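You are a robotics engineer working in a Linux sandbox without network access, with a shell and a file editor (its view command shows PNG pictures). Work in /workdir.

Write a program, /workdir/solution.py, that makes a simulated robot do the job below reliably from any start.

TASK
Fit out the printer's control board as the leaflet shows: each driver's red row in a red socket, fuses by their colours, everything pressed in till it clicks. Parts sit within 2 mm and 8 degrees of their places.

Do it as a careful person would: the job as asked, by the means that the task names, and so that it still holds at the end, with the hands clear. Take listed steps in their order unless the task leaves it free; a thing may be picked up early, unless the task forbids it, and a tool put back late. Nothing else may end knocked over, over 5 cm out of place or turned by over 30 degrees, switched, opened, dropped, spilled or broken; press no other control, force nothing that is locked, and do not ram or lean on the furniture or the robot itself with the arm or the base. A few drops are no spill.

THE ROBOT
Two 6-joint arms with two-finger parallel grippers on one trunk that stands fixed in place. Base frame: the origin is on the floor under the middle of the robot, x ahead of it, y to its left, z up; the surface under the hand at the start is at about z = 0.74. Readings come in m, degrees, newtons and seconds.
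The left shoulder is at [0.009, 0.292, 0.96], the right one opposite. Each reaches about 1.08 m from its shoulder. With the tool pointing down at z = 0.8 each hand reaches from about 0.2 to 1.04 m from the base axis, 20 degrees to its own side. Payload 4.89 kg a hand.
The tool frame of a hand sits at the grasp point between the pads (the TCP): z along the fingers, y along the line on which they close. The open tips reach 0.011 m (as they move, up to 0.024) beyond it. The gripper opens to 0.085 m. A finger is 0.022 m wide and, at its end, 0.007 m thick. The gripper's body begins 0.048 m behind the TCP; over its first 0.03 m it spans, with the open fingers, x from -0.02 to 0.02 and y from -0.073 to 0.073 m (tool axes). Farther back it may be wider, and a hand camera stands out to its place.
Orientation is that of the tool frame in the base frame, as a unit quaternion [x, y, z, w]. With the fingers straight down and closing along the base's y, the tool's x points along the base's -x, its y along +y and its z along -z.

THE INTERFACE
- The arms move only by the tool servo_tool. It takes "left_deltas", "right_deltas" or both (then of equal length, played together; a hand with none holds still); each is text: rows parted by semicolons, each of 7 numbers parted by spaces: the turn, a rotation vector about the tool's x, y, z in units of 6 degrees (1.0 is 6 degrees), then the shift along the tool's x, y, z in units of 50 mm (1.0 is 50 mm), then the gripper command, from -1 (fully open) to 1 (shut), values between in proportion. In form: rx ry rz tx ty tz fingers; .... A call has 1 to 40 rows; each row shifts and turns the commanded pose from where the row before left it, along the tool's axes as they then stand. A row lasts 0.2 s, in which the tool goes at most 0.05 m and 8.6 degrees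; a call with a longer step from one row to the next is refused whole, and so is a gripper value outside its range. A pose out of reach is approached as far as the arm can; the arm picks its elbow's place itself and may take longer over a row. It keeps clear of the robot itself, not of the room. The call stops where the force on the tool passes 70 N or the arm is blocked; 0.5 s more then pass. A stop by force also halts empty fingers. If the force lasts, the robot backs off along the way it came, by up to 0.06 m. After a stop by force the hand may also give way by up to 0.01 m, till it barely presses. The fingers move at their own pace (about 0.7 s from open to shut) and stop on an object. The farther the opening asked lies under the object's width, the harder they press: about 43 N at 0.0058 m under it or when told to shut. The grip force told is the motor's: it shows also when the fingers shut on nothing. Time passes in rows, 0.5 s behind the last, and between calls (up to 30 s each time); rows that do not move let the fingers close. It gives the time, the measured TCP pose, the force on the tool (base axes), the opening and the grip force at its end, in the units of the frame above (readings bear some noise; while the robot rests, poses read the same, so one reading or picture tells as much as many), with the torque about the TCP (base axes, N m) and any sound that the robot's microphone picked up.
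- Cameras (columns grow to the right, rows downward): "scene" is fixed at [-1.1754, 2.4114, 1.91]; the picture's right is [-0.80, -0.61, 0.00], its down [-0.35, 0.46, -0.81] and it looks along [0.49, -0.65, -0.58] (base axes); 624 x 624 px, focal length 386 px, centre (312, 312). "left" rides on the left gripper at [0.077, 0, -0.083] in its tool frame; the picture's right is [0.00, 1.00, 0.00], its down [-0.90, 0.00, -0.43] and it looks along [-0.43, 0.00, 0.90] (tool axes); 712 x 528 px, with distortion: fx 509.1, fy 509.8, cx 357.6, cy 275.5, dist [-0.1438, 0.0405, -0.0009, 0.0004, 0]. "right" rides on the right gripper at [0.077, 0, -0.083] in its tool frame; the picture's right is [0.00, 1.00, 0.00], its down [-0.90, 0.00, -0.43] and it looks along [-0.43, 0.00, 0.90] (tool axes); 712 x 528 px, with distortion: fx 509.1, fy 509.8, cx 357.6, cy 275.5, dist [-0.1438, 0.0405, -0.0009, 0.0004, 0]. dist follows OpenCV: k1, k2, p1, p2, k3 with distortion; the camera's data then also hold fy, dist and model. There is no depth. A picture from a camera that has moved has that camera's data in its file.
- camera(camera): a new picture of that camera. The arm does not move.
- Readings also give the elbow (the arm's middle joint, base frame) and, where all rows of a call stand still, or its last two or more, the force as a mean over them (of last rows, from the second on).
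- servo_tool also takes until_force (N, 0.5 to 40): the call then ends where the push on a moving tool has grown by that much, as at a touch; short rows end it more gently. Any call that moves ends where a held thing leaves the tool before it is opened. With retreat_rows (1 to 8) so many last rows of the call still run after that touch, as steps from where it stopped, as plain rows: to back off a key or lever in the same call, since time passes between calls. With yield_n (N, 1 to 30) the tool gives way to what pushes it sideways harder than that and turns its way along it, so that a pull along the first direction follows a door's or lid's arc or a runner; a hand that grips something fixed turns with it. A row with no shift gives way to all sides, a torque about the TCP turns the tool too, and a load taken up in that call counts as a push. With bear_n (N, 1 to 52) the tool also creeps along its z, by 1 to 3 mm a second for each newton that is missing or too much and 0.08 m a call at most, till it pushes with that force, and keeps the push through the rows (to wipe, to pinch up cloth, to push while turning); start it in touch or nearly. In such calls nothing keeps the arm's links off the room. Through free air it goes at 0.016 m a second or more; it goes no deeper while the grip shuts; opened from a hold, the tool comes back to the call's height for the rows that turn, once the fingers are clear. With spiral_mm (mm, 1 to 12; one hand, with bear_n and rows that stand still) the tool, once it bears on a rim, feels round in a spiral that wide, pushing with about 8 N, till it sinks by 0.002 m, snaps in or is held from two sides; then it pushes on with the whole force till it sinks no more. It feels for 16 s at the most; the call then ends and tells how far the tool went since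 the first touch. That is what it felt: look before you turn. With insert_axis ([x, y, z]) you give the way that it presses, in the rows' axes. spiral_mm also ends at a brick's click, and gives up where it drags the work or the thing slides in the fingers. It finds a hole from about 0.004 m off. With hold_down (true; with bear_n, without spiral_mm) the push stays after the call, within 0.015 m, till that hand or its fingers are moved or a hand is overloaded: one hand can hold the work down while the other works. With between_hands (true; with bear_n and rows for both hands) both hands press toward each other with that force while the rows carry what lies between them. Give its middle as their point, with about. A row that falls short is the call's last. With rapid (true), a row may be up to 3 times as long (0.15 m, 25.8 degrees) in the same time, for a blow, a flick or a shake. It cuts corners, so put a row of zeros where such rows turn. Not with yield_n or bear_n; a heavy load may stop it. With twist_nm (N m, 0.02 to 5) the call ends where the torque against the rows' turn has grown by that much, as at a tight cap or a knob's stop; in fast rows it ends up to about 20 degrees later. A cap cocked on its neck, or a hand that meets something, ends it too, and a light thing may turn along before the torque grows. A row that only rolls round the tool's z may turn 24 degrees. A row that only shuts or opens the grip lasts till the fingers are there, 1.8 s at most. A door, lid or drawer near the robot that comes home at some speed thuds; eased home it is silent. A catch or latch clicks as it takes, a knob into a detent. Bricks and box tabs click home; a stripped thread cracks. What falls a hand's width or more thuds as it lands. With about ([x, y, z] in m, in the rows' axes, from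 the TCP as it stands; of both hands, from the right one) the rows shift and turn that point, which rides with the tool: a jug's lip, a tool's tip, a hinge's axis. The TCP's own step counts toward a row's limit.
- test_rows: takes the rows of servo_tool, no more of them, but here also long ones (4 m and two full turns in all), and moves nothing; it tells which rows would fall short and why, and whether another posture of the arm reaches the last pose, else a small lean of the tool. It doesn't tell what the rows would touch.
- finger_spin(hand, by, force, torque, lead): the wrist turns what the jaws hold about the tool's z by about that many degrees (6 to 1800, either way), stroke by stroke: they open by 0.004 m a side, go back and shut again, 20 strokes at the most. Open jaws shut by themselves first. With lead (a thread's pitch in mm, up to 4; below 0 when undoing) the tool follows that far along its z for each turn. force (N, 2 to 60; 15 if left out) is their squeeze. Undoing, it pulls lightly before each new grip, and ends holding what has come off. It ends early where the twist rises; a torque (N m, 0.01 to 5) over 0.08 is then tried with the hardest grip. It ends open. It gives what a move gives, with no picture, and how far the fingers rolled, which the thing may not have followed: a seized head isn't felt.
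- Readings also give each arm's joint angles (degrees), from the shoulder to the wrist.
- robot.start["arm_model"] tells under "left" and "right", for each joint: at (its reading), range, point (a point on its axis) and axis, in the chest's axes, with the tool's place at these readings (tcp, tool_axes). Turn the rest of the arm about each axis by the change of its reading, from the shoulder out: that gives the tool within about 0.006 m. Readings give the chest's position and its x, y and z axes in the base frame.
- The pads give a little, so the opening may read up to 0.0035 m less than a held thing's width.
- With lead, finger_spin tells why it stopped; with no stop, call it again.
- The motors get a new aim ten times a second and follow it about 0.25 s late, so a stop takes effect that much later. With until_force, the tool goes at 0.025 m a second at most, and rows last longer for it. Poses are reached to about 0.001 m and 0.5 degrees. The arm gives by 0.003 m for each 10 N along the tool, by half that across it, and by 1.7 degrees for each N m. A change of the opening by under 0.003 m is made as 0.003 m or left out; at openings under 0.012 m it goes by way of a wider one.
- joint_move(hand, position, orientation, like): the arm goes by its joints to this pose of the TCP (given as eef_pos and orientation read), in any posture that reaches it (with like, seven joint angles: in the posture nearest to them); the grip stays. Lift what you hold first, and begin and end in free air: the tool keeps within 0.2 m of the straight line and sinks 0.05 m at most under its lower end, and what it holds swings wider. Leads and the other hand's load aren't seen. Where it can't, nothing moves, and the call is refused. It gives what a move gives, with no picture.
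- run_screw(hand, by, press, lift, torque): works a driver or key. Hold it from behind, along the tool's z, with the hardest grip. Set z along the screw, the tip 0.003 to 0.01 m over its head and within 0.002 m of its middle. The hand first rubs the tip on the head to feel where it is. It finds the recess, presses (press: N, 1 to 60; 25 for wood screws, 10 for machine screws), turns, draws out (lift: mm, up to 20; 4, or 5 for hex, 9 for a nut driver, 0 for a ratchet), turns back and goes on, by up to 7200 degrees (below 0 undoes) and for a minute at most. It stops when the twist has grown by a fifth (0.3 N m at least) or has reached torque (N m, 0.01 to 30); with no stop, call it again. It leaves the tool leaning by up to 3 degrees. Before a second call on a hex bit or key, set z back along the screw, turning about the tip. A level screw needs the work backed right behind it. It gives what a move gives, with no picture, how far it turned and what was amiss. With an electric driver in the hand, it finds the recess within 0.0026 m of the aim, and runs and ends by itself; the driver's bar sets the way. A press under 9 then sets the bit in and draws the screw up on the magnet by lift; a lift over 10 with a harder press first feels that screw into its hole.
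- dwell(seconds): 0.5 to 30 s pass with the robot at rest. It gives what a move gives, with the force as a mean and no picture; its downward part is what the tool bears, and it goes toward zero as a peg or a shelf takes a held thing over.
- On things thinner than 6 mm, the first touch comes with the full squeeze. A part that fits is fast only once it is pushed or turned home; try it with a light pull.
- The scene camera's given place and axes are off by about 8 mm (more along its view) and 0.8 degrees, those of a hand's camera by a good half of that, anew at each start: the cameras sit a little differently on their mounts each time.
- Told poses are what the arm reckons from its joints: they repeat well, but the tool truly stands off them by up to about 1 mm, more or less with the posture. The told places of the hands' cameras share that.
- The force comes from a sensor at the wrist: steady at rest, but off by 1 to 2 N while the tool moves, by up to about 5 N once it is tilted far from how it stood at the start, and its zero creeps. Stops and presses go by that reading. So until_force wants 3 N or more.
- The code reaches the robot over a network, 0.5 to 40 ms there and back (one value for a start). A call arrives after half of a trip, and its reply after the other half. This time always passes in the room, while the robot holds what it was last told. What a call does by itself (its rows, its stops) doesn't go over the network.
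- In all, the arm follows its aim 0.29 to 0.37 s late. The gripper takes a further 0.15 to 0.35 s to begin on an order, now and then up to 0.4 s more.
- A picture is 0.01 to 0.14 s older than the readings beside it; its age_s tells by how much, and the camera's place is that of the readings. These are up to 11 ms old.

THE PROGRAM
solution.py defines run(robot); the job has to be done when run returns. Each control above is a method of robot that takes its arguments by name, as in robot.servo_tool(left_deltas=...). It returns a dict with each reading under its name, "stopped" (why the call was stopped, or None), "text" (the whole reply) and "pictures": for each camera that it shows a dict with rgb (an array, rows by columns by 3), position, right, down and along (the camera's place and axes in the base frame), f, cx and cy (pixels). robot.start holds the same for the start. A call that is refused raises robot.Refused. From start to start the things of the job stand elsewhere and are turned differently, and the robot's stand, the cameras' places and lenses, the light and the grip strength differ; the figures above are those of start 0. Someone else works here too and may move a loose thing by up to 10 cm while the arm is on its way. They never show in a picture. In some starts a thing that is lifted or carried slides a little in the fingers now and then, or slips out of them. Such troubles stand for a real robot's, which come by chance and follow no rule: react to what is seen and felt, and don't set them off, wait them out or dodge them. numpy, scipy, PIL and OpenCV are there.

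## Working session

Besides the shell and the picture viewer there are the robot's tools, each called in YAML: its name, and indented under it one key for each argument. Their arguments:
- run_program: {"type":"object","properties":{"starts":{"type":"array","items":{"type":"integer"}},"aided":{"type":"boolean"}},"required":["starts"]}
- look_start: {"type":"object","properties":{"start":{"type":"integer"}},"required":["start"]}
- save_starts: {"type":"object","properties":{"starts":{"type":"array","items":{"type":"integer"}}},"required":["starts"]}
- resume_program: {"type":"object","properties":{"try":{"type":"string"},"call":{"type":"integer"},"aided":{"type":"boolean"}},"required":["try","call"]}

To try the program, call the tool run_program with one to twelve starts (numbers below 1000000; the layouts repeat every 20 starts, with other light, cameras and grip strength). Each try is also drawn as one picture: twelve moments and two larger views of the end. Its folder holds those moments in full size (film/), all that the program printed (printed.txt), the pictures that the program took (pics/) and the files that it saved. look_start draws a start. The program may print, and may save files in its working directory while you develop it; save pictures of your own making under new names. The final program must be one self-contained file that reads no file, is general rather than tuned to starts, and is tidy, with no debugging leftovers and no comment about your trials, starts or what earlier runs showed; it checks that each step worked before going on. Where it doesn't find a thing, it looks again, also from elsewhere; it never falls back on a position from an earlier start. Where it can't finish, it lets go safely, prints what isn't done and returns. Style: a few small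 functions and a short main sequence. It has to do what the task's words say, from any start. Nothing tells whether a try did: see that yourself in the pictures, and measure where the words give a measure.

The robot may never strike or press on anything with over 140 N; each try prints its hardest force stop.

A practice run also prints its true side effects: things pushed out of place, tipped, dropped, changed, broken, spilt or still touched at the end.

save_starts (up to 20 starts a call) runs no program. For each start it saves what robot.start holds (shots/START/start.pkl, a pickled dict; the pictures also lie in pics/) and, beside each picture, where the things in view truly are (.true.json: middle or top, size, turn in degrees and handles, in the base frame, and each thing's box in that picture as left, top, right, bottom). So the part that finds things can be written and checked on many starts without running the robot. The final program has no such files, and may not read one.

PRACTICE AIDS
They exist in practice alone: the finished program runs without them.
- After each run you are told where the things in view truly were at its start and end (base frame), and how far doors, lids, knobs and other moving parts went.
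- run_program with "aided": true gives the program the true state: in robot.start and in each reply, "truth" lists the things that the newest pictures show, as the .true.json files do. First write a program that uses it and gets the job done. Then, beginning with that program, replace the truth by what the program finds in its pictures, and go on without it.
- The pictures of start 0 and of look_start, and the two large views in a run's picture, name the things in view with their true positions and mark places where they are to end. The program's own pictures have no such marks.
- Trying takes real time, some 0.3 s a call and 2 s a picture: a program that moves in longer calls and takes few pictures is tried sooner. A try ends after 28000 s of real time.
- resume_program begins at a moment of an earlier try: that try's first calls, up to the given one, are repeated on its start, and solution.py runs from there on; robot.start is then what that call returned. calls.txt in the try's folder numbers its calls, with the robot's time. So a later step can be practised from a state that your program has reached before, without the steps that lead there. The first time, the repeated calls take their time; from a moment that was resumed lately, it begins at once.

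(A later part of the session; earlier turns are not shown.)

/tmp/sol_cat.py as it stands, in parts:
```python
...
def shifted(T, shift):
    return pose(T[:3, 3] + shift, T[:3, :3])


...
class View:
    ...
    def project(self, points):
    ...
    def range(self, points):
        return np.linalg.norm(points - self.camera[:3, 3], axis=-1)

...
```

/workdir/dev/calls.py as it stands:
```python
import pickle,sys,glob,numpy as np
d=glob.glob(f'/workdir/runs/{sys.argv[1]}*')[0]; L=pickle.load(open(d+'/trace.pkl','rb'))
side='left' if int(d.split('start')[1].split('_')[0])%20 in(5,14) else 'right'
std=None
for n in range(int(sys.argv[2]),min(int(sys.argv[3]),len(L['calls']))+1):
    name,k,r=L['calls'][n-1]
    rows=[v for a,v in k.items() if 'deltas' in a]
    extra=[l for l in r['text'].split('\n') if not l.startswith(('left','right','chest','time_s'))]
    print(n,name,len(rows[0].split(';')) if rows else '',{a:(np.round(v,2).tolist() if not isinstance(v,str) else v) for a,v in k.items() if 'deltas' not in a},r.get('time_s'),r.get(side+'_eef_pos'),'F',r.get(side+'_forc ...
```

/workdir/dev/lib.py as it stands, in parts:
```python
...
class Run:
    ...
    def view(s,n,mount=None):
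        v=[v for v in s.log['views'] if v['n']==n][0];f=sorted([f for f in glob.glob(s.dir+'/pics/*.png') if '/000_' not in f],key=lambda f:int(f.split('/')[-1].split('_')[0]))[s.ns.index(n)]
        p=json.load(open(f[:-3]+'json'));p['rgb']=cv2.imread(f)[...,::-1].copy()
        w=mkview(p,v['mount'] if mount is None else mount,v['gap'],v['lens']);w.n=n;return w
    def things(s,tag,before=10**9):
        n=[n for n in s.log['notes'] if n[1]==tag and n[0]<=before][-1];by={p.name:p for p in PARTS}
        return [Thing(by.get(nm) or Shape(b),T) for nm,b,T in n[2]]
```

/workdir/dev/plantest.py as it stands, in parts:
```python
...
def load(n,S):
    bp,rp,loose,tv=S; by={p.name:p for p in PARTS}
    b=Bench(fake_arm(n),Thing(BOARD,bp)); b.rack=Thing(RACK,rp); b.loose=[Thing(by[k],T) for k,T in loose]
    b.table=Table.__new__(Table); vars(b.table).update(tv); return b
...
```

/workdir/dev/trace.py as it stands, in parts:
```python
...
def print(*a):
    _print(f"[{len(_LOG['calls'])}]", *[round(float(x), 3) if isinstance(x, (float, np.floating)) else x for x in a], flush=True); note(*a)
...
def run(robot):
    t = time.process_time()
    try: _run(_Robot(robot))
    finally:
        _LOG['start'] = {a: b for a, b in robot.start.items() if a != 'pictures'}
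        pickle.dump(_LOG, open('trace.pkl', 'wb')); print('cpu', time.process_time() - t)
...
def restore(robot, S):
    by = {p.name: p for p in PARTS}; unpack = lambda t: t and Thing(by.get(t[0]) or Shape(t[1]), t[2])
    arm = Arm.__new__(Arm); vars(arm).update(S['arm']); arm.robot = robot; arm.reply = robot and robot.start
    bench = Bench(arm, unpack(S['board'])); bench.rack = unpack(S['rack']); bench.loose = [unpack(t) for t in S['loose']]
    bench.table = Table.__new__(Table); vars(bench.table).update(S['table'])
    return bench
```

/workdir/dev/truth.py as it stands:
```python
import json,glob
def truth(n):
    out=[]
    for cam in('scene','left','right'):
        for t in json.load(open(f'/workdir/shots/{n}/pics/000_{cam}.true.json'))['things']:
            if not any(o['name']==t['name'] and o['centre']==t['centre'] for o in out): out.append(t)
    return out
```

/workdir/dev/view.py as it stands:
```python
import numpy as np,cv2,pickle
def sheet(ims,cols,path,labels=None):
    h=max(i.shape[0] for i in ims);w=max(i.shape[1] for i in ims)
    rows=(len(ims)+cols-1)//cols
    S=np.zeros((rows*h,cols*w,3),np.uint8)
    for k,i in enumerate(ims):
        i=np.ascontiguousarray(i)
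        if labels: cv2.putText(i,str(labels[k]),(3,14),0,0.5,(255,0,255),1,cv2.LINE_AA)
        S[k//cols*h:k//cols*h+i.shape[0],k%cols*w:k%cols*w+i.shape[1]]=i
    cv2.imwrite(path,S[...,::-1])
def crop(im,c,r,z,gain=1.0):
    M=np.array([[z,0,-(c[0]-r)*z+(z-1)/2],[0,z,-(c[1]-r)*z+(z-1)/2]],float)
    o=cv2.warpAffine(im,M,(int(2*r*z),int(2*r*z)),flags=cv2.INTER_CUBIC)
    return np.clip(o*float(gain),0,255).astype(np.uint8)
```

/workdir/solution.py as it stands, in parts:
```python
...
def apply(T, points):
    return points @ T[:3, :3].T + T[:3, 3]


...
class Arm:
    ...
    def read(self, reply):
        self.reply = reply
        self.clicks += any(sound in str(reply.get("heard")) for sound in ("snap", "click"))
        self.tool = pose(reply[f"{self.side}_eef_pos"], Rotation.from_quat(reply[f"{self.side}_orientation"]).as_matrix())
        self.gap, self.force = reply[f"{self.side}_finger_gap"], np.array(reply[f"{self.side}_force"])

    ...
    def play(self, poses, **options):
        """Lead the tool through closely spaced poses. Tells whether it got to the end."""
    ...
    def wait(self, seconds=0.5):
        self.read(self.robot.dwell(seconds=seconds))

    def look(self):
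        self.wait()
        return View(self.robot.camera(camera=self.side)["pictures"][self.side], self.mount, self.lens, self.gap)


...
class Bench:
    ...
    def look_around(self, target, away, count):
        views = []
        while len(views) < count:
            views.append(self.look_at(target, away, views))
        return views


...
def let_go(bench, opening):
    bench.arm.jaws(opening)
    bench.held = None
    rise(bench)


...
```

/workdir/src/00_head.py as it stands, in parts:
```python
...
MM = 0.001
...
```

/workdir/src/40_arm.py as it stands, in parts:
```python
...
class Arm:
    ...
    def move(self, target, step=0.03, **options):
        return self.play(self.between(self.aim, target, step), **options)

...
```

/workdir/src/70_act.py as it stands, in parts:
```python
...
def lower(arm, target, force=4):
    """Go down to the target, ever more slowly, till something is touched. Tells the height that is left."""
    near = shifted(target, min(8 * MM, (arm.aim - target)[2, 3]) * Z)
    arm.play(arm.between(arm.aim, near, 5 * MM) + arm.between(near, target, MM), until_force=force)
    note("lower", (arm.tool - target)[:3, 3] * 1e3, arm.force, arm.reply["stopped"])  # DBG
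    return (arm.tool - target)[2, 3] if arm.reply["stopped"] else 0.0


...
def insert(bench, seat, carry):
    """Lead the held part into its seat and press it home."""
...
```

```bash
cd /workdir; cat > dev/mkx.sh <<'E'
#!/bin/bash
# mkx.sh RUN CHECKPOINT_CALL body.py : resume program with bench restored from a checkpoint; body defines go(robot, bench)
cd /workdir
python3 - "$1" "$2" "$3" > /tmp/exp.py <<'P'
import sys,pickle,glob,base64,zlib
S=pickle.load(open(glob.glob(f'/workdir/runs/{sys.argv[1]}*')[0]+'/trace.pkl','rb'))['states'][int(sys.argv[2])]
print(open(sys.argv[3]).read())
print(f'''def run(robot):
    import base64, zlib
    S = pickle.loads(zlib.decompress(base64.b64decode({base64.b64encode(zlib.compress(pickle.dumps(S)))!r})))
    go(robot, restore(robot, S))''')
P
cat src/[0-9]*.py /tmp/exp.py dev/trace.py > solution.py
python3 -c "import ast;ast.parse(open('solution.py').read())"
E
chmod +x dev/mkx.sh
cat > dev/x1.py <<'E'
def go(robot, bench):
    arm = bench.arm
    arm.read(robot.start); arm.aim = arm.tool; arm.opening = 0
    z0 = arm.tool[:3, 3].copy()
    def tr(): return [(t['name'], t['centre'], t['yaw'], t['tilt']) for t in arm.reply.get('truth', []) if t['centre'][2] > 0.795]
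    print('start', z0 * 1e3, tr())
    for force in (8, 12, 16, 22, 28, 35, 45, 52):
        arm.play([arm.aim] * 4, bear_n=force, insert_axis=[-float(value) for value in arm.tool[2, :3]])
        print(force, (arm.tool[:3, 3] - z0) * 1e3, arm.force, arm.gap * 1e3, arm.reply.get('heard'), arm.reply['stopped'], tr())
        if arm.reply.get('heard'): break
    arm.wait(); print('after', (arm.tool[:3, 3] - z0) * 1e3, arm.force, tr())
    arm.look()
    let_go(bench, 0.026)
    bench.look_around(apply(bench.board.pose, np.array([-0.048, -0.025, 0.012])), 0.17, 2)
    print(tr())
E
dev/mkx.sh 016 296 dev/x1.py
```

```text
(no output)
```

resume_program:
  try: "runs/016_start0"
  call: 327
  aided: true

```text
start 0: the program ran to its end; ended at 801 s after 16 calls; force stops 0; side effects: none; picture: runs/017_start0/film.png
truly, at the start (base frame, m): control unit middle [0.875, -0.177, 0.786], turned -94.0 degrees; stepper driver middle [0.713, -0.037, 0.747], turned 156.0 degrees; stepper driver middle [0.707, 0.043, 0.747], turned 89.0 degrees; stepper driver middle [0.778, -0.039, 0.747], turned -31.0 degrees; stepper driver middle [0.929, 0.033, 0.747], turned -46.0 degrees; stepper driver middle [0.751, 0.007, 0.747], turned -98.0 degrees; red fuse middle [0.939, -0.335, 0.742], turned -55.0 degrees; blue fuse middle [0.699, -0.391, 0.742], turned 91.0 degrees; yellow fuse middle [0.877, -0.451, 0.742], turned -150.0 degrees; relay middle [0.76, -0.448, 0.748], turned 125.0 degrees; terminal plug middle [0.704, -0.264, 0.746], turned 123.0 degrees; terminal plug middle [0.643, -0.378, 0.746], turned -7.0 degrees; fan mount middle [0.681, -0.164, 0.747], turned 35.0 degrees; fuse rack middle [0.802, -0.32, 0.745], turned -90.0 degrees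; red tape gun middle [0.816, 0.209, 0.769], turned 10.0 degrees
truly, at the end (base frame, m): 
truly, parts that move: shipping carton left bottom flap turns from 90 (shut) to 0 (open) degrees: 0 at the start, 0 to 0 on the way, 0 at the end; shipping carton front bottom flap turns from 90 (shut) to 0 (open) degrees: 0 at the start, 0 to 0 on the way, 0 at the end; shipping carton right bottom flap turns from 90 (shut) to 0 (open) degrees: -0 at the start, -0 to -0 on the way, -0 at the end; shipping carton right wall turns from 90 (shut) to 0 (open) degrees: 2 at the start, 2 to 2 on the way, 2 at the end; shipping carton back bottom flap turns from 90 (shut) to 0 (open) degrees: 0 at the start, 0 to 0 on the way, 0 at the end
[0] start [ 854.  -112.2  832.7] []
[1] 8 [-0.1  0.2 -0.1] [-2.1 -0.8  7.1] 18.9 None None []
[2] 12 [-0.1  0.2 -0.2] [-3.2 -1.3 12.2] 18.9 None None []
[3] 16 [-0.3  0.3 -0.5] [-4.8 -1.9 15.1] 18.9 None None []
[4] 22 [-0.3  0.  -4.7] [-5.1 -1.5 20.8] 18.9 snap None []
[5] after [-0.3  0.  -4.7] [-4.8 -1.5 20.7] []
[16] []
[16] cpu 0.232
```

```bash
cd /workdir; ls runs/017_start0 runs/017_start0/pics; cat runs/017_start0/calls.txt | tail -20 | cut -c1-200
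```

```text
runs/017_start0:
calls.txt
film
film.png
notes.txt
pics
printed.txt
solution.py
trace.pkl

runs/017_start0/pics:
377_right.json
377_right.png
384_right.json
384_right.png
387_right.json
387_right.png
324 776.2 s servo_tool
325 777.2 s servo_tool
326 778.2 s servo_tool
327 780.2 s servo_tool
328 781.6 s servo_tool
329 783.0 s servo_tool
330 784.5 s servo_tool
331 785.9 s servo_tool
332 786.9 s dwell
333 787.9 s dwell
334 788.0 s camera
335 790.1 s servo_tool
336 791.1 s dwell
337 793.2 s servo_tool
338 795.0 s servo_tool
339 796.0 s dwell
340 796.1 s camera
341 799.6 s servo_tool
342 800.6 s dwell
343 800.6 s camera
```

```bash
cd /workdir; python3 - <<'E'
import cv2,numpy as np
ims=[cv2.imread(f'runs/017_start0/pics/{n}_right.png') for n in (377,384,387)]
a=cv2.resize(ims[0][100:400,200:520],None,fx=2,fy=2,interpolation=cv2.INTER_CUBIC)
b=cv2.resize(ims[1][80:380,200:520],None,fx=2,fy=2,interpolation=cv2.INTER_CUBIC)
c=cv2.resize(ims[2][80:380,200:520],None,fx=2,fy=2,interpolation=cv2.INTER_CUBIC)
cv2.imwrite('v/a.png',np.hstack([a,b,c]))
E
cat runs/017_start0/pics/384_right.json | head -c 1500
```

```text
{"position": [0.8534, -0.1267, 0.979], "right": [-1.0, -0.0028, 0.0003], "down": [-0.0027, 0.9949, 0.1011], "along": [-0.0006, 0.1011, -0.9948], "f": 509.1, "cx": 357.6, "cy": 275.5, "fy": 509.8, "dist": [-0.1438, 0.0405, -0.0009, 0.0004, 0], "model": "radial", "age_s": 0.03}
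```

View /workdir/v/a.png

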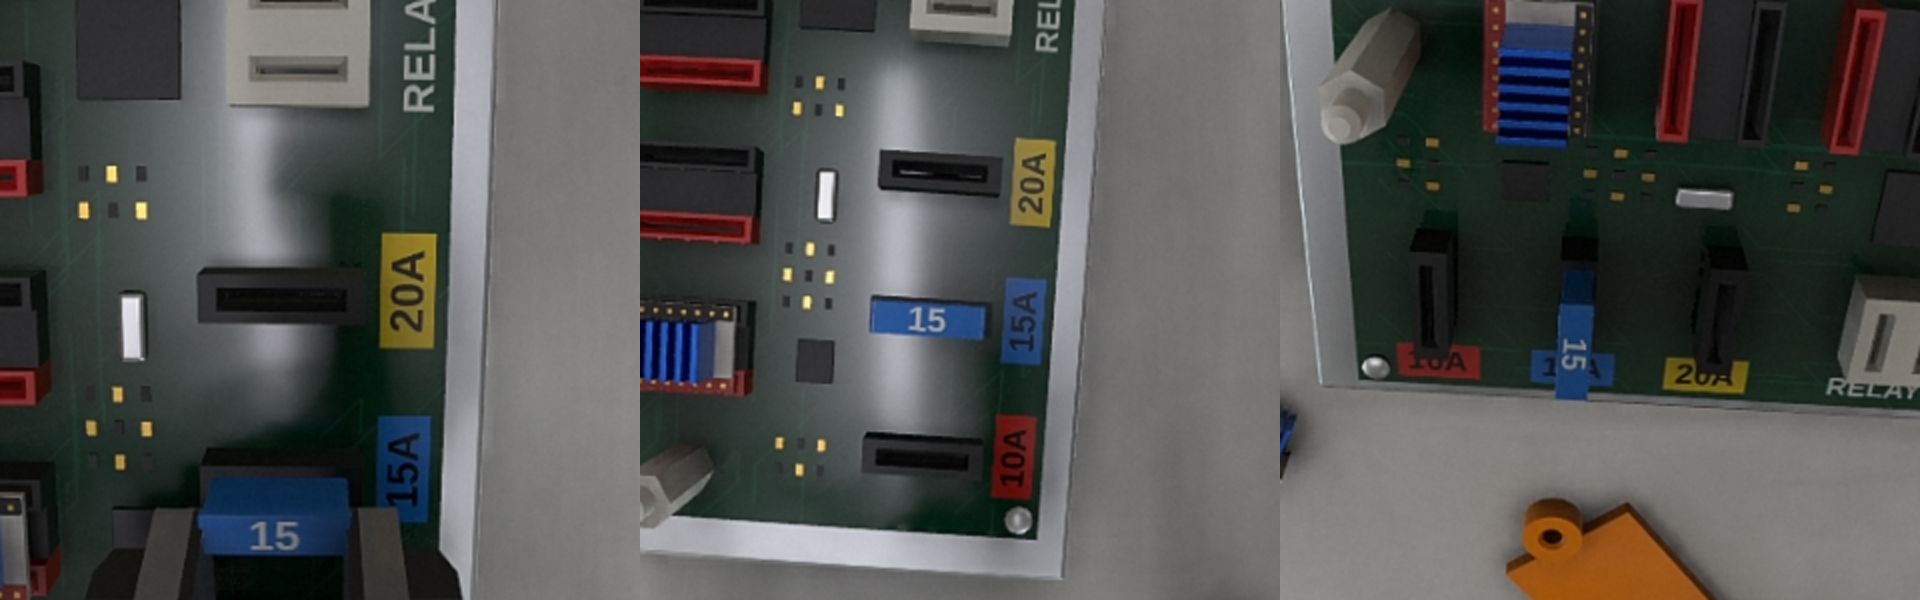

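```bash
cd /workdir; cat > dev/x1.py <<'E'
def go(robot, bench):
    arm = bench.arm
    arm.read(robot.start); arm.aim = arm.tool; arm.opening = 0
    z0 = arm.tool[:3, 3].copy(); T0 = arm.tool.copy()
    def say(tag):
        print(tag, (arm.tool[:3, 3] - z0) * 1e3, arm.force, arm.gap * 1e3, arm.reply.get('heard'), arm.reply['stopped'], arm.reply['time_s'])
        print([l for l in arm.reply['text'].split('\n') if not l.startswith(('left', 'right', 'chest', 'time_s', 'truth'))])
    axis = [-float(value) for value in arm.tool[2, :3]]
    arm.move(shifted(T0, 6 * MM * Z), 3 * MM); say('up')
    arm.move(shifted(T0, 6 * MM * Z + 2.2 * MM * Y), 3 * MM); say('aside')
    lower(arm, shifted(arm.aim, -10 * MM * Z), 6); say('touch')
    arm.play([arm.aim] * 4, bear_n=12, insert_axis=axis); say('12')
    arm.play([arm.aim] * 2, bear_n=12, spiral_mm=3, insert_axis=axis); say('spiral')
    arm.play([arm.aim] * 2, bear_n=12, spiral_mm=3, insert_axis=axis); say('spiral again')
    arm.play([arm.aim] * 2, bear_n=35, spiral_mm=3, insert_axis=axis); say('spiral 35')
    arm.look()
    let_go(bench, 0.026)
    bench.look_around(apply(bench.board.pose, np.array([-0.048, -0.025, 0.012])), 0.27, 1)
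    print([(t['name'], t['centre'], t['yaw'], t['tilt']) for t in arm.reply.get('truth', []) if t['centre'][2] > 0.78])
E
dev/mkx.sh 016 296 dev/x1.py
```

```text
(no output)
```

resume_program:
  try: "runs/016_start0"
  call: 327
  aided: true

```text
start 0: the program ran to its end; ended at 830 s after 15 calls; force stops 0; side effects: none; picture: runs/018_start0/film.png
truly, at the start (base frame, m): control unit middle [0.875, -0.177, 0.786], turned -94.0 degrees; stepper driver middle [0.713, -0.037, 0.747], turned 156.0 degrees; stepper driver middle [0.707, 0.043, 0.747], turned 89.0 degrees; stepper driver middle [0.778, -0.039, 0.747], turned -31.0 degrees; stepper driver middle [0.929, 0.033, 0.747], turned -46.0 degrees; stepper driver middle [0.751, 0.007, 0.747], turned -98.0 degrees; red fuse middle [0.939, -0.335, 0.742], turned -55.0 degrees; blue fuse middle [0.699, -0.391, 0.742], turned 91.0 degrees; yellow fuse middle [0.877, -0.451, 0.742], turned -150.0 degrees; relay middle [0.76, -0.448, 0.748], turned 125.0 degrees; terminal plug middle [0.704, -0.264, 0.746], turned 123.0 degrees; terminal plug middle [0.643, -0.378, 0.746], turned -7.0 degrees; fan mount middle [0.681, -0.164, 0.747], turned 35.0 degrees; fuse rack middle [0.802, -0.32, 0.745], turned -90.0 degrees; red tape gun middle [0.816, 0.209, 0.769], turned 10.0 degrees
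truly, at the end (base frame, m): 
[1] up [-0.1 -0.1  6.4] [ 0.2  0.5 -0.9] 18.9 None None 781.4
[1] []
[2] aside [-0.6  1.8  5.5] [-0.4  0.2 -0.7] 18.9 None None 782.2
[2] []
[3] touch [-0.3  2.1  2.1] [-0.3  0.3 -0.1] 18.9 None stopped in row 9 (right hand): the force on the tool changed by as much as was asked; the commanded pose now lies on the row's line, as far along as the tool got 784.6
[3] ["stopped in row 9 (right hand): the force on the tool changed by as much as was asked; the commanded pose now lies on the row's line, as far along as the tool got"]
[4] 12 [-0.3  2.3  2. ] [-2.7 -0.9 12. ] 18.9 None None 786.0
[4] []
[5] spiral [-0.5  2.6 -2.6] [-0.6 -0.2  0.5] 18.9 None stopped in row 2 (right hand): it sank and bears again, or is held from two sides; the commanded pose is now the measured one 797.6
[5] ['the right tool went since the first touch: [-0.0001, 0.0004, -0.0043]', 'stopped in row 2 (right hand): it sank and bears again, or is held from two sides; the commanded pose is now the measured one']
[6] spiral again [-3.9  7.4 -4.3] [-0.5  2.7  7. ] 19.2 None None 814.9
[6] ['the right tool went since the first touch: [-0.0035, 0.0044, -0.0019]']
[7] spiral 35 [-5.2  7.6 -4.6] [-1.3 -1.4  2.7] 19.2 None stopped in row 2 (right hand): it sank and bears again, or is held from two sides; the commanded pose is now the measured one 821.4
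[7] ['the right tool went since the first touch: [-0.001, 0.0004, -0.0001]', 'stopped in row 2 (right hand): it sank and bears again, or is held from two sides; the commanded pose is now the measured one']
[15] []
[15] cpu 0.179
```

```bash
cd /workdir; ls runs/018_start0/pics; python3 - <<'E'
import cv2,numpy as np,glob
ims=[cv2.imread(f) for f in sorted(glob.glob('runs/018_start0/pics/*.png'))]
a=cv2.resize(ims[0][150:450,200:520],None,fx=2,fy=2,interpolation=cv2.INTER_CUBIC)
b=cv2.resize(ims[1][120:320,250:463],None,fx=3,fy=3,interpolation=cv2.INTER_CUBIC)
cv2.imwrite('v/a.png',np.hstack([a,b]))
E
python3 dev/calls.py 018 1 15 200 | cut -c1-330
```

```text
381_right.json
381_right.png
387_right.json
387_right.png
1 servo_tool 3 {} 781.4 [0.8539, -0.1123, 0.8391] F [0.2, 0.5, -0.9] gap 0.0189 43.0 [] []
2 servo_tool 1 {} 782.2 [0.8534, -0.1104, 0.8382] F [-0.4, 0.2, -0.7] gap 0.0189 42.7 [] []
3 servo_tool 10 {'until_force': 6} 784.6 [0.8537, -0.1101, 0.8348] F [-0.3, 0.3, -0.1] gap 0.0189 43.1 ["stopped in row 9 (right hand): the force on the tool changed by as much as was asked; the commanded pose now lies on the row's line, as far along as the tool got"] []
4 servo_tool 4 {'bear_n': 12, 'insert_axis': [-0.24, 0.0, 0.97]} 786.0 [0.8537, -0.1099, 0.8347] F [-2.7, -0.9, 12.0] gap 0.0189 42.3 [] []
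5 servo_tool 2 {'bear_n': 12, 'spiral_mm': 3, 'insert_axis': [-0.24, 0.0, 0.97]} 797.6 [0.8535, -0.1096, 0.8301] F [-0.6, -0.2, 0.5] gap 0.0189 42.9 ['the right tool went since the first touch: [-0.0001, 0.0004, -0.0043]', 'stopped in row 2 (right hand): it sank and bears again, or is held from two sides; the commanded pose is n
6 servo_tool 2 {'bear_n': 12, 'spiral_mm': 3, 'insert_axis': [-0.24, 0.0, 0.97]} 814.9 [0.8501, -0.1048, 0.8284] F [-0.5, 2.7, 7.0] gap 0.0192 43.0 ['the right tool went since the first touch: [-0.0035, 0.0044, -0.0019]'] ['the right tool went since the first touch']
7 servo_tool 2 {'bear_n': 35, 'spiral_mm': 3, 'insert_axis': [-0.24, 0.0, 0.97]} 821.4 [0.8488, -0.1046, 0.8281] F [-1.3, -1.4, 2.7] gap 0.0192 42.9 ['the right tool went since the first touch: [-0.001, 0.0004, -0.0001]', 'stopped in row 2 (right hand): it sank and bears again, or is held from two sides; the commanded pose is no
8 dwell  {'seconds': 0.5} 822.4 [0.8488, -0.1046, 0.8282] F [-0.7, -1.4, 1.9] gap 0.0192 43.1 [] []
9 camera  {'camera': 'right'} None None F None gap None None ['taken'] ['taken']
10 servo_tool 1 {} 823.7 [0.8492, -0.1045, 0.827] F [-0.1, -0.3, -0.5] gap 0.0256 0.1 [] []
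11 dwell  {'seconds': 0.5} 824.7 [0.8492, -0.1046, 0.8272] F [-0.3, -0.6, -0.7] gap 0.0256 0.0 [] []
12 servo_tool 7 {} 826.7 [0.8493, -0.1044, 0.8738] F [-0.3, 0.6, -0.2] gap 0.0256 0.1 [] []
13 servo_tool 5 {} 829.2 [0.841, -0.0834, 0.9702] F [-0.2, 0.0, -0.9] gap 0.0848 0.0 [] []
14 dwell  {'seconds': 0.5} 830.2 [0.841, -0.0835, 0.9702] F [-0.1, 0.2, -0.6] gap 0.0848 0.1 [] []
15 camera  {'camera': 'right'} None None F None gap None None ['taken'] ['taken']
```

View /workdir/v/a.png

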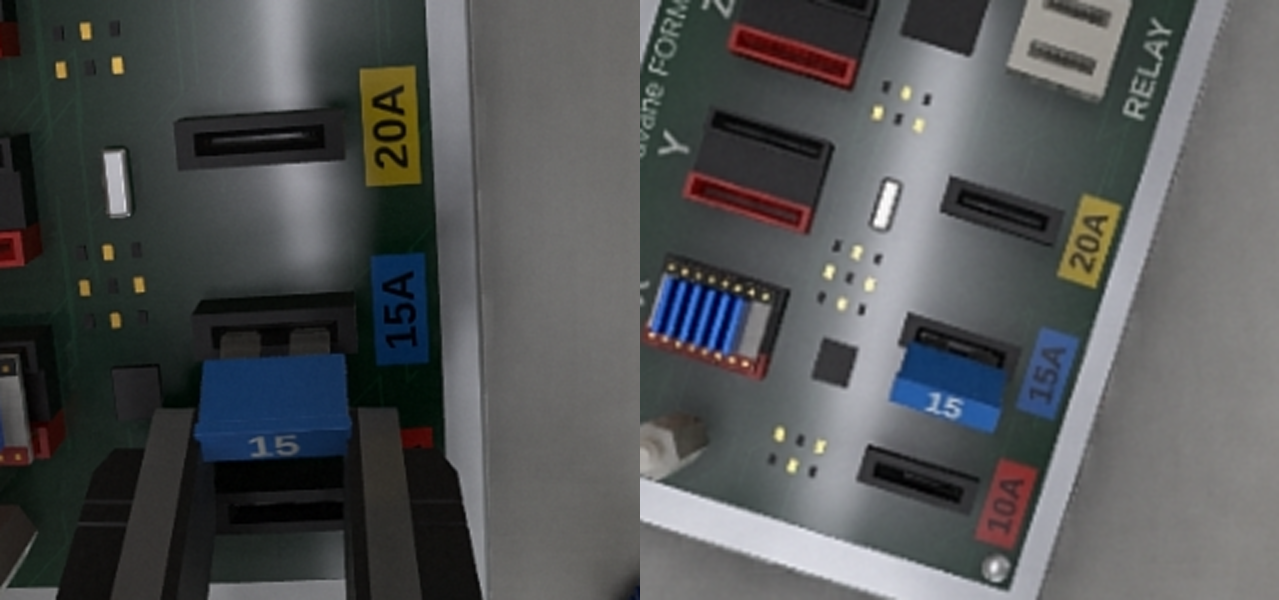

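```bash
cd /workdir
sed -n '/\[1056\] == /,$p' runs/016_start0/notes.txt | grep -E "checkpoint|inspect|plan|closed|sight|touch|plug:" | cut -c1-220 | head -70
```

```text
[1056] == checkpoint plug
[1064] inspect 1.245 plug [ 642.53 -378.4   747.3 ] tilt 90.9 xz -0.01 yz -1.00 yaw -97.6 low 1.6 [ 0.62 -0.18  1.67]
[1064] plan 9.259 20.2 63.883 27.0 plug [ 659.99 -505.7   750.7 ] tilt 0.0 xz 0.00 yz 0.00 yaw -0.4 low 0.0
[1068] closed 20.3 20.2 [ 1.4 -0.2  2.6]
[1070] plug: the way was blocked: stopped in row 19 (right hand): the held thing left the tool; the commanded pose is now the measured one
[1104] == checkpoint plug
[1110] inspect 1.21 plug [ 703.64 -264.04  745.92] tilt 90.6 xz -0.00 yz 1.00 yaw 32.2 low 0.3 [0.51 0.81 0.35]
[1110] plan 9.972 20.2 39.598 51.0 plug [ 664.1  -482.86  750.7 ] tilt 0.0 xz 0.00 yz 0.00 yaw 89.6 low 0.0
[1114] closed 20.3 20.2 [-0.1  1.2  0.8]
[1120] == checkpoint plug
[1126] inspect 0.937 plug [ 664.04 -484.01  751.65] tilt 2.1 xz -0.01 yz 0.04 yaw 89.8 low 0.8 [-0.06 -1.15  0.95]
[1126] plan 0.649 11.0 2.14 0.015 plug [ 839.61 -215.88  805.59] tilt 0.1 xz 0.00 yz 0.00 yaw -94.4 low 54.9
[1130] closed 11.2 11.0 [0.3 0.4 0.8]
[1134] sight held [-1.19 -0.22 -1.24] [-0.93 -0.42  0.19] 0.703 board [0.36 0.11 0.13] 0.044 0.654
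[1137] sight held [ 0.69  0.06 -1.08] [-0.33 -0.5   0.24] 0.703 board [-0.11  0.04  0.25] 0.035 0.608
[1141] touch [-0.09 -0.22  6.63] [ 0.1  -0.25 -0.4 ] [0.6 0.5 0.9] 11.2 None [([0.84, -0.216, 0.811], -94.0, 2)]
[1144] sight held [ 0.08 -0.06 -0.09] [0.09 0.02 0.11] 0.707 board [-0.19  0.14  0.05] -0.002 0.614
[1146] touch [-0.43 -0.02  6.55] [ 0.16 -0.19 -0.03] [0.5 0.4 1.4] 11.2 None [([0.84, -0.216, 0.811], -94.0, 2)]
[1149] sight held [-0.05  0.02  0.08] [-0.19  0.07  0.1 ] 0.699 board [ 0.28  0.1  -0.14] 0.011 0.623
[1153] touch [-0.05 -0.16  6.7 ] [-0.08  0.3  -0.14] [1.2 0.5 0.8] 11.2 None [([0.84, -0.216, 0.811], -94.0, 2)]
[1153] plug: the plug does not go in
[1192] == checkpoint plug
[1198] inspect 1.15 plug [ 658.67 -230.94  744.73] tilt 90.0 xz 0.00 yz -1.00 yaw -168.4 low -0.7 [ 2.15 -0.1  -0.91]
[1198] plan 16.681 21.3 0.022 0.0 plug [ 661.43 -278.88  745.45] tilt 90.0 xz 0.00 yz -1.00 yaw 179.6 low 0.0
[1202] closed 22.1 21.3 [0.6 0.3 0.9]
[1208] == checkpoint plug
[1214] inspect 1.093 plug [ 661.65 -278.8   746.42] tilt 90.0 xz -0.01 yz -1.00 yaw 179.1 low 0.9 [0.21 0.08 0.97]
[1214] plan 9.269 20.2 63.046 27.0 plug [ 661.43 -278.88  750.7 ] tilt 0.0 xz 0.00 yz 0.00 yaw -0.4 low 0.0
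[1218] closed 20.3 20.2 [ 1.2 -1.3 -0.1]
[1224] == checkpoint plug
[1230] inspect 0.956 plug [ 659.72 -278.6   751.2 ] tilt 2.7 xz -0.00 yz 0.05 yaw -0.7 low 0.4 [-1.71  0.28  0.5 ]
[1230] plan 0.65 11.0 2.754 0.013 plug [ 839.5  -215.91  805.44] tilt 0.1 xz 0.00 yz 0.00 yaw -94.4 low 54.7
[1234] closed 11.5 11.0 [0.4 0.1 0.6]
[1238] sight held [ 0.78 -0.36 -0.23] [ 0.42  0.79 -0.16] 0.708 board [0.45 0.26 0.33] 0.038 0.655
[1241] sight held [ 0.2  -0.15 -0.54] [ 0.62 -0.54 -0.03] 0.738 board [-0.09  0.06  0.34] 0.027 0.613
[1248] touch [0.17 0.39 6.63] [0.01 0.43 0.05] [1.2 0.9 1.3] 11.5 None [([0.84, -0.217, 0.812], -94.0, 3)]
[1251] sight held [-0.12 -0.    0.19] [0.08 0.   0.25] 0.712 board [-0.03 -0.07 -0.16] -0.002 0.629
[1253] touch [0.23 0.23 6.77] [-0.13 -0.27 -0.2 ] [1.2 0.7 1.3] 11.5 None [([0.84, -0.216, 0.811], -94.0, 3)]
[1256] sight held [ 0.1  -0.03 -0.16] [0.05 0.04 0.25] 0.726 board [-0.    0.04 -0.21] -0.008 0.634
[1263] touch [-0.46  0.02  6.94] [0.21 0.04 0.05] [0.7 0.2 1.2] 11.5 None [([0.84, -0.216, 0.811], -94.0, 2)]
[1263] plug: the plug does not go in
[1296] == checkpoint plug
[1302] inspect 0.95 plug [ 659.03 -278.24  751.88] tilt 1.8 xz -0.01 yz 0.03 yaw -1.4 low 1.0 [-2.63 -0.91  1.12]
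[1302] plan 0.647 11.0 1.797 0.041 plug [ 839.45 -215.97  805.35] tilt 0.1 xz -0.00 yz 0.00 yaw -94.4 low 54.6
[1306] closed 11.5 11.0 [0.9 1.  0.7]
[1310] sight held [-0.89 -0.35 -0.79] [ 0.14 -0.37 -0.06] 0.736 board [0.39 0.17 0.46] 0.089 0.64
[1313] sight held [ 0.41 -0.01 -0.71] [-0.02 -0.41  0.3 ] 0.761 board [-0.43  0.32  0.14] 0.041 0.603
[1316] touch [-0.27  0.53  6.61] [-0.09  0.05 -0.22] [1.2 0.7 0.8] 11.2 None [([0.84, -0.216, 0.811], -94.0, 2)]
[1319] sight held [-0.    0.02 -0.06] [-0.19 -0.03  0.24] 0.75 board [ 0.37 -0.12  0.13] -0.003 0.622
[1326] touch [-0.53  0.09  6.51] [0.09 0.07 0.02] [0.6 1.2 1.2] 11.2 None [([0.84, -0.216, 0.811], -94.0, 2)]
[1329] sight held [-0.02 -0.08  0.06] [ 0.19  0.18 -0.03] 0.711 board [-0.12  0.02 -0.25] -0.007 0.633
[1336] touch [0.19 0.06 6.77] [-0.11  0.29  0.06] [1.1 0.8 0.6] 11.2 None [([0.84, -0.216, 0.811], -94.0, 2)]
[1336] plug: the plug does not go in
[1338] plug: the way was blocked: stopped in row 13 (right hand): the held thing left the tool; the commanded pose is now the measured one
[1366] == checkpoint plug
[1372] inspect 1.229 plug [ 658.11 -261.77  745.72] tilt 90.9 xz -0.02 yz 1.00 yaw 163.9 low -0.1 [2.   0.19 0.03]
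[1372] plan 9.273 20.2 63.918 27.0 plug [ 665.22 -273.96  750.7 ] tilt 0.0 xz 0.00 yz 0.00 yaw -0.4 low 0.0
[1376] closed 20.3 20.2 [ 1.2 -0.6 -0.4]
[1382] == checkpoint plug
[1388] inspect 1.001 plug [ 665.1  -275.13  750.81] tilt 2.0 xz -0.00 yz 0.04 yaw 0.4 low 0.0 [-0.12 -1.17  0.11]
[1388] plan 0.646 11.0 2.048 0.042 plug [ 839.22 -215.99  805.32] tilt 0.1 xz -0.00 yz 0.00 yaw -94.4 low 54.6
[1392] closed 11.2 11.0 [0.4 1.1 0.8]
[1396] sight held [ 0.34 -0.52  0.25] [-0.47  0.11  0.25] 0.574 board [0.8  0.15 0.35] 0.099 0.657
[1399] sight held [ 0.52  0.51 -0.57] [-1.86  0.4   1.14] 0.712 board [-0.37  0.3   0.21] 0.03 0.624
[1403] touch [-0.12 -0.22  5.92] [ 0.06  0.02 -0.25] [0.8 0.7 1.2] 11.2 None [([0.84, -0.216, 0.811], -93.0, 1)]
[1406] sight held [ 0.46  0.05 -0.71] [-0.42 -0.26  0.07] 0.689 board [ 0.18 -0.24  0.08] 0.02 0.606
[1409] touch [-0.01 -0.4   6.72] [-0.25 -0.12 -0.33] [1.3 1.4 0.6] 11.2 None [([0.84, -0.216, 0.811], -93.0, 2)]
[1412] sight held [ 0.04 -0.06 -0.07] [ 0.   -0.05 -0.14] 0.661 board [ 0.02  0.11 -0.15] 0.013 0.612
[1418] touch [-0.51 -0.16  6.51] [0.14 0.15 0.36] [0.6 1.  0.4] 11.2 None [([0.84, -0.216, 0.811], -93.0, 2)]
[1418] plug: the plug does not go in
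```

```bash
cd /workdir; python3 - <<'E'
import sys; sys.path.insert(0,'dev')
from truth import truth
task=('control unit','stepper driver','red fuse','blue fuse','yellow fuse','relay','terminal plug','fan mount','fuse rack')
import numpy as np
for n in range(20):
    T=truth(n); u=[t for t in T if t['name']=='control unit'][0]
    print(n,u['centre'][:2],u['yaw'],sum(t['name'] in task for t in T),[(t['name'],t['centre'][:2],t['size'],t['foot_top_z'][1]) for t in T if t['name'] not in task and t['foot_top_z'][1]>0.73 and np.hypot(t['centre'][0]-u['centre'][0],t['centre'][1]-u['centre'][1])<0.7])
E
```

```text
0 [0.875, -0.177] -94.0 14 [('red tape gun', [0.816, 0.209], [0.307, 0.125, 0.058], 0.798)]
1 [0.904, -0.174] 96.0 13 []
2 [0.832, -0.26] -90.0 14 []Traceback (most recent call last):
  File "<stdin>", line 7, in <module>
KeyError: 'foot_top_z'
```

```bash
cd /workdir; cat > /tmp/a.py <<'E'
exec(open('dev/lib.py').read())
R=Run('016_start0'); ims=[]
for n in (1064,1110,1126,1198,1214,1230,1372,1388):
    th=R.things('inspect',n)[0]
    for k in [m for m in R.ns if m<=n][-2:]:
        v=R.view(k); c=v.project(th.middle).round().astype(int)
        ims.append(crop(v.raw,c,50,4))
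cv2.imwrite('v/a.png',np.vstack([np.hstack(ims[i:i+4]) for i in range(0,16,4)])[...,::-1])
E
python3 /tmp/a.py; python3 - <<'E'
import sys; sys.path.insert(0,'dev')
from truth import truth
task=('control unit','stepper driver','red fuse','blue fuse','yellow fuse','relay','terminal plug','fan mount','fuse rack')
import numpy as np
for n in range(20):
    T=truth(n); u=[t for t in T if t['name']=='control unit'][0]
    print(n,u['centre'][:2],u['yaw'],sum(t['name'] in task for t in T),[(t['name'],t['centre'],t.get('size')) for t in T if t['name'] not in task and 'centre' in t and t['centre'][2]>0.72 and np.hypot(t['centre'][0]-u['centre'][0],t['centre'][1]-u['centre'][1])<0.65])
E
```

```text
0 [0.875, -0.177] -94.0 14 [('red tape gun', [0.816, 0.209, 0.769], [0.307, 0.125, 0.058])]
1 [0.904, -0.174] 96.0 13 []
2 [0.832, -0.26] -90.0 14 []
3 [0.836, -0.156] -81.0 13 [('red tape gun', [0.816, 0.209, 0.769], [0.307, 0.125, 0.058]), ('shipping carton right bottom flap', [0.7, 0.415, 0.744], None)]
4 [0.845, -0.188] -105.0 14 [('red tape gun', [0.816, 0.159, 0.769], [0.307, 0.125, 0.058]), ('shipping carton right bottom flap', [0.7, 0.365, 0.744], None)]
5 [0.684, 0.521] 96.0 13 [('red tape gun', [0.394, 0.76, 0.769], [0.307, 0.125, 0.058]), ('control board leaflet', [0.775, 0.789, 0.873], [0.42, 0.193, 0.265])]
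6 [0.832, -0.16] -90.0 14 [('red tape gun', [0.816, 0.209, 0.769], [0.307, 0.125, 0.058])]
7 [0.85, -0.171] 76.0 13 [('red tape gun', [0.816, 0.209, 0.769], [0.307, 0.125, 0.058])]
8 [0.846, -0.16] -90.0 13 [('red tape gun', [0.816, 0.209, 0.769], [0.307, 0.125, 0.058]), ('shipping carton right bottom flap', [0.7, 0.415, 0.744], None), ('shipping carton back bottom flap', [0.696, 0.445, 0.751], None)]
9 [0.871, -0.145] 88.0 14 [('red tape gun', [0.816, 0.209, 0.769], [0.307, 0.125, 0.058])]
10 [0.835, -0.24] 7.0 14 [('red tape gun', [0.816, 0.159, 0.769], [0.307, 0.125, 0.058])]
11 [0.844, -0.185] -94.0 12 [('red tape gun', [0.816, 0.159, 0.769], [0.307, 0.125, 0.058])]
12 [0.867, -0.185] 175.0 14 [('red tape gun', [0.816, 0.209, 0.769], [0.307, 0.125, 0.058])]
13 [0.838, -0.191] -96.0 13 [('red tape gun', [0.816, 0.159, 0.769], [0.307, 0.125, 0.058]), ('shipping carton right bottom flap', [0.7, 0.365, 0.744], None)]
14 [0.717, 0.555] -42.0 12 [('red tape gun', [0.429, 0.795, 0.769], [0.307, 0.125, 0.058])]
15 [0.833, -0.243] -111.0 13 [('red tape gun', [0.816, 0.109, 0.769], [0.307, 0.125, 0.058]), ('shipping carton right bottom flap', [0.7, 0.315, 0.744], None), ('shipping carton right wall', [0.782, 0.315, 0.744], None)]
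16 [0.829, -0.26] -167.0 13 [('red tape gun', [0.816, 0.109, 0.769], [0.307, 0.125, 0.058])]
17 [0.806, -0.123] -98.0 14 [('red tape gun', [0.816, 0.209, 0.769], [0.307, 0.125, 0.058])]
18 [0.787, -0.265] -85.0 12 [('red tape gun', [0.816, 0.109, 0.769], [0.307, 0.125, 0.058]), ('shipping carton right bottom flap', [0.7, 0.315, 0.744], None), ('shipping carton back bottom flap', [0.696, 0.345, 0.751], None)]
19 [0.824, -0.257] -86.0 12 [('red tape gun', [0.816, 0.109, 0.769], [0.307, 0.125, 0.058]), ('shipping carton right bottom flap', [0.7, 0.315, 0.744], None), ('shipping carton back bottom flap', [0.696, 0.345, 0.751], None)]
```

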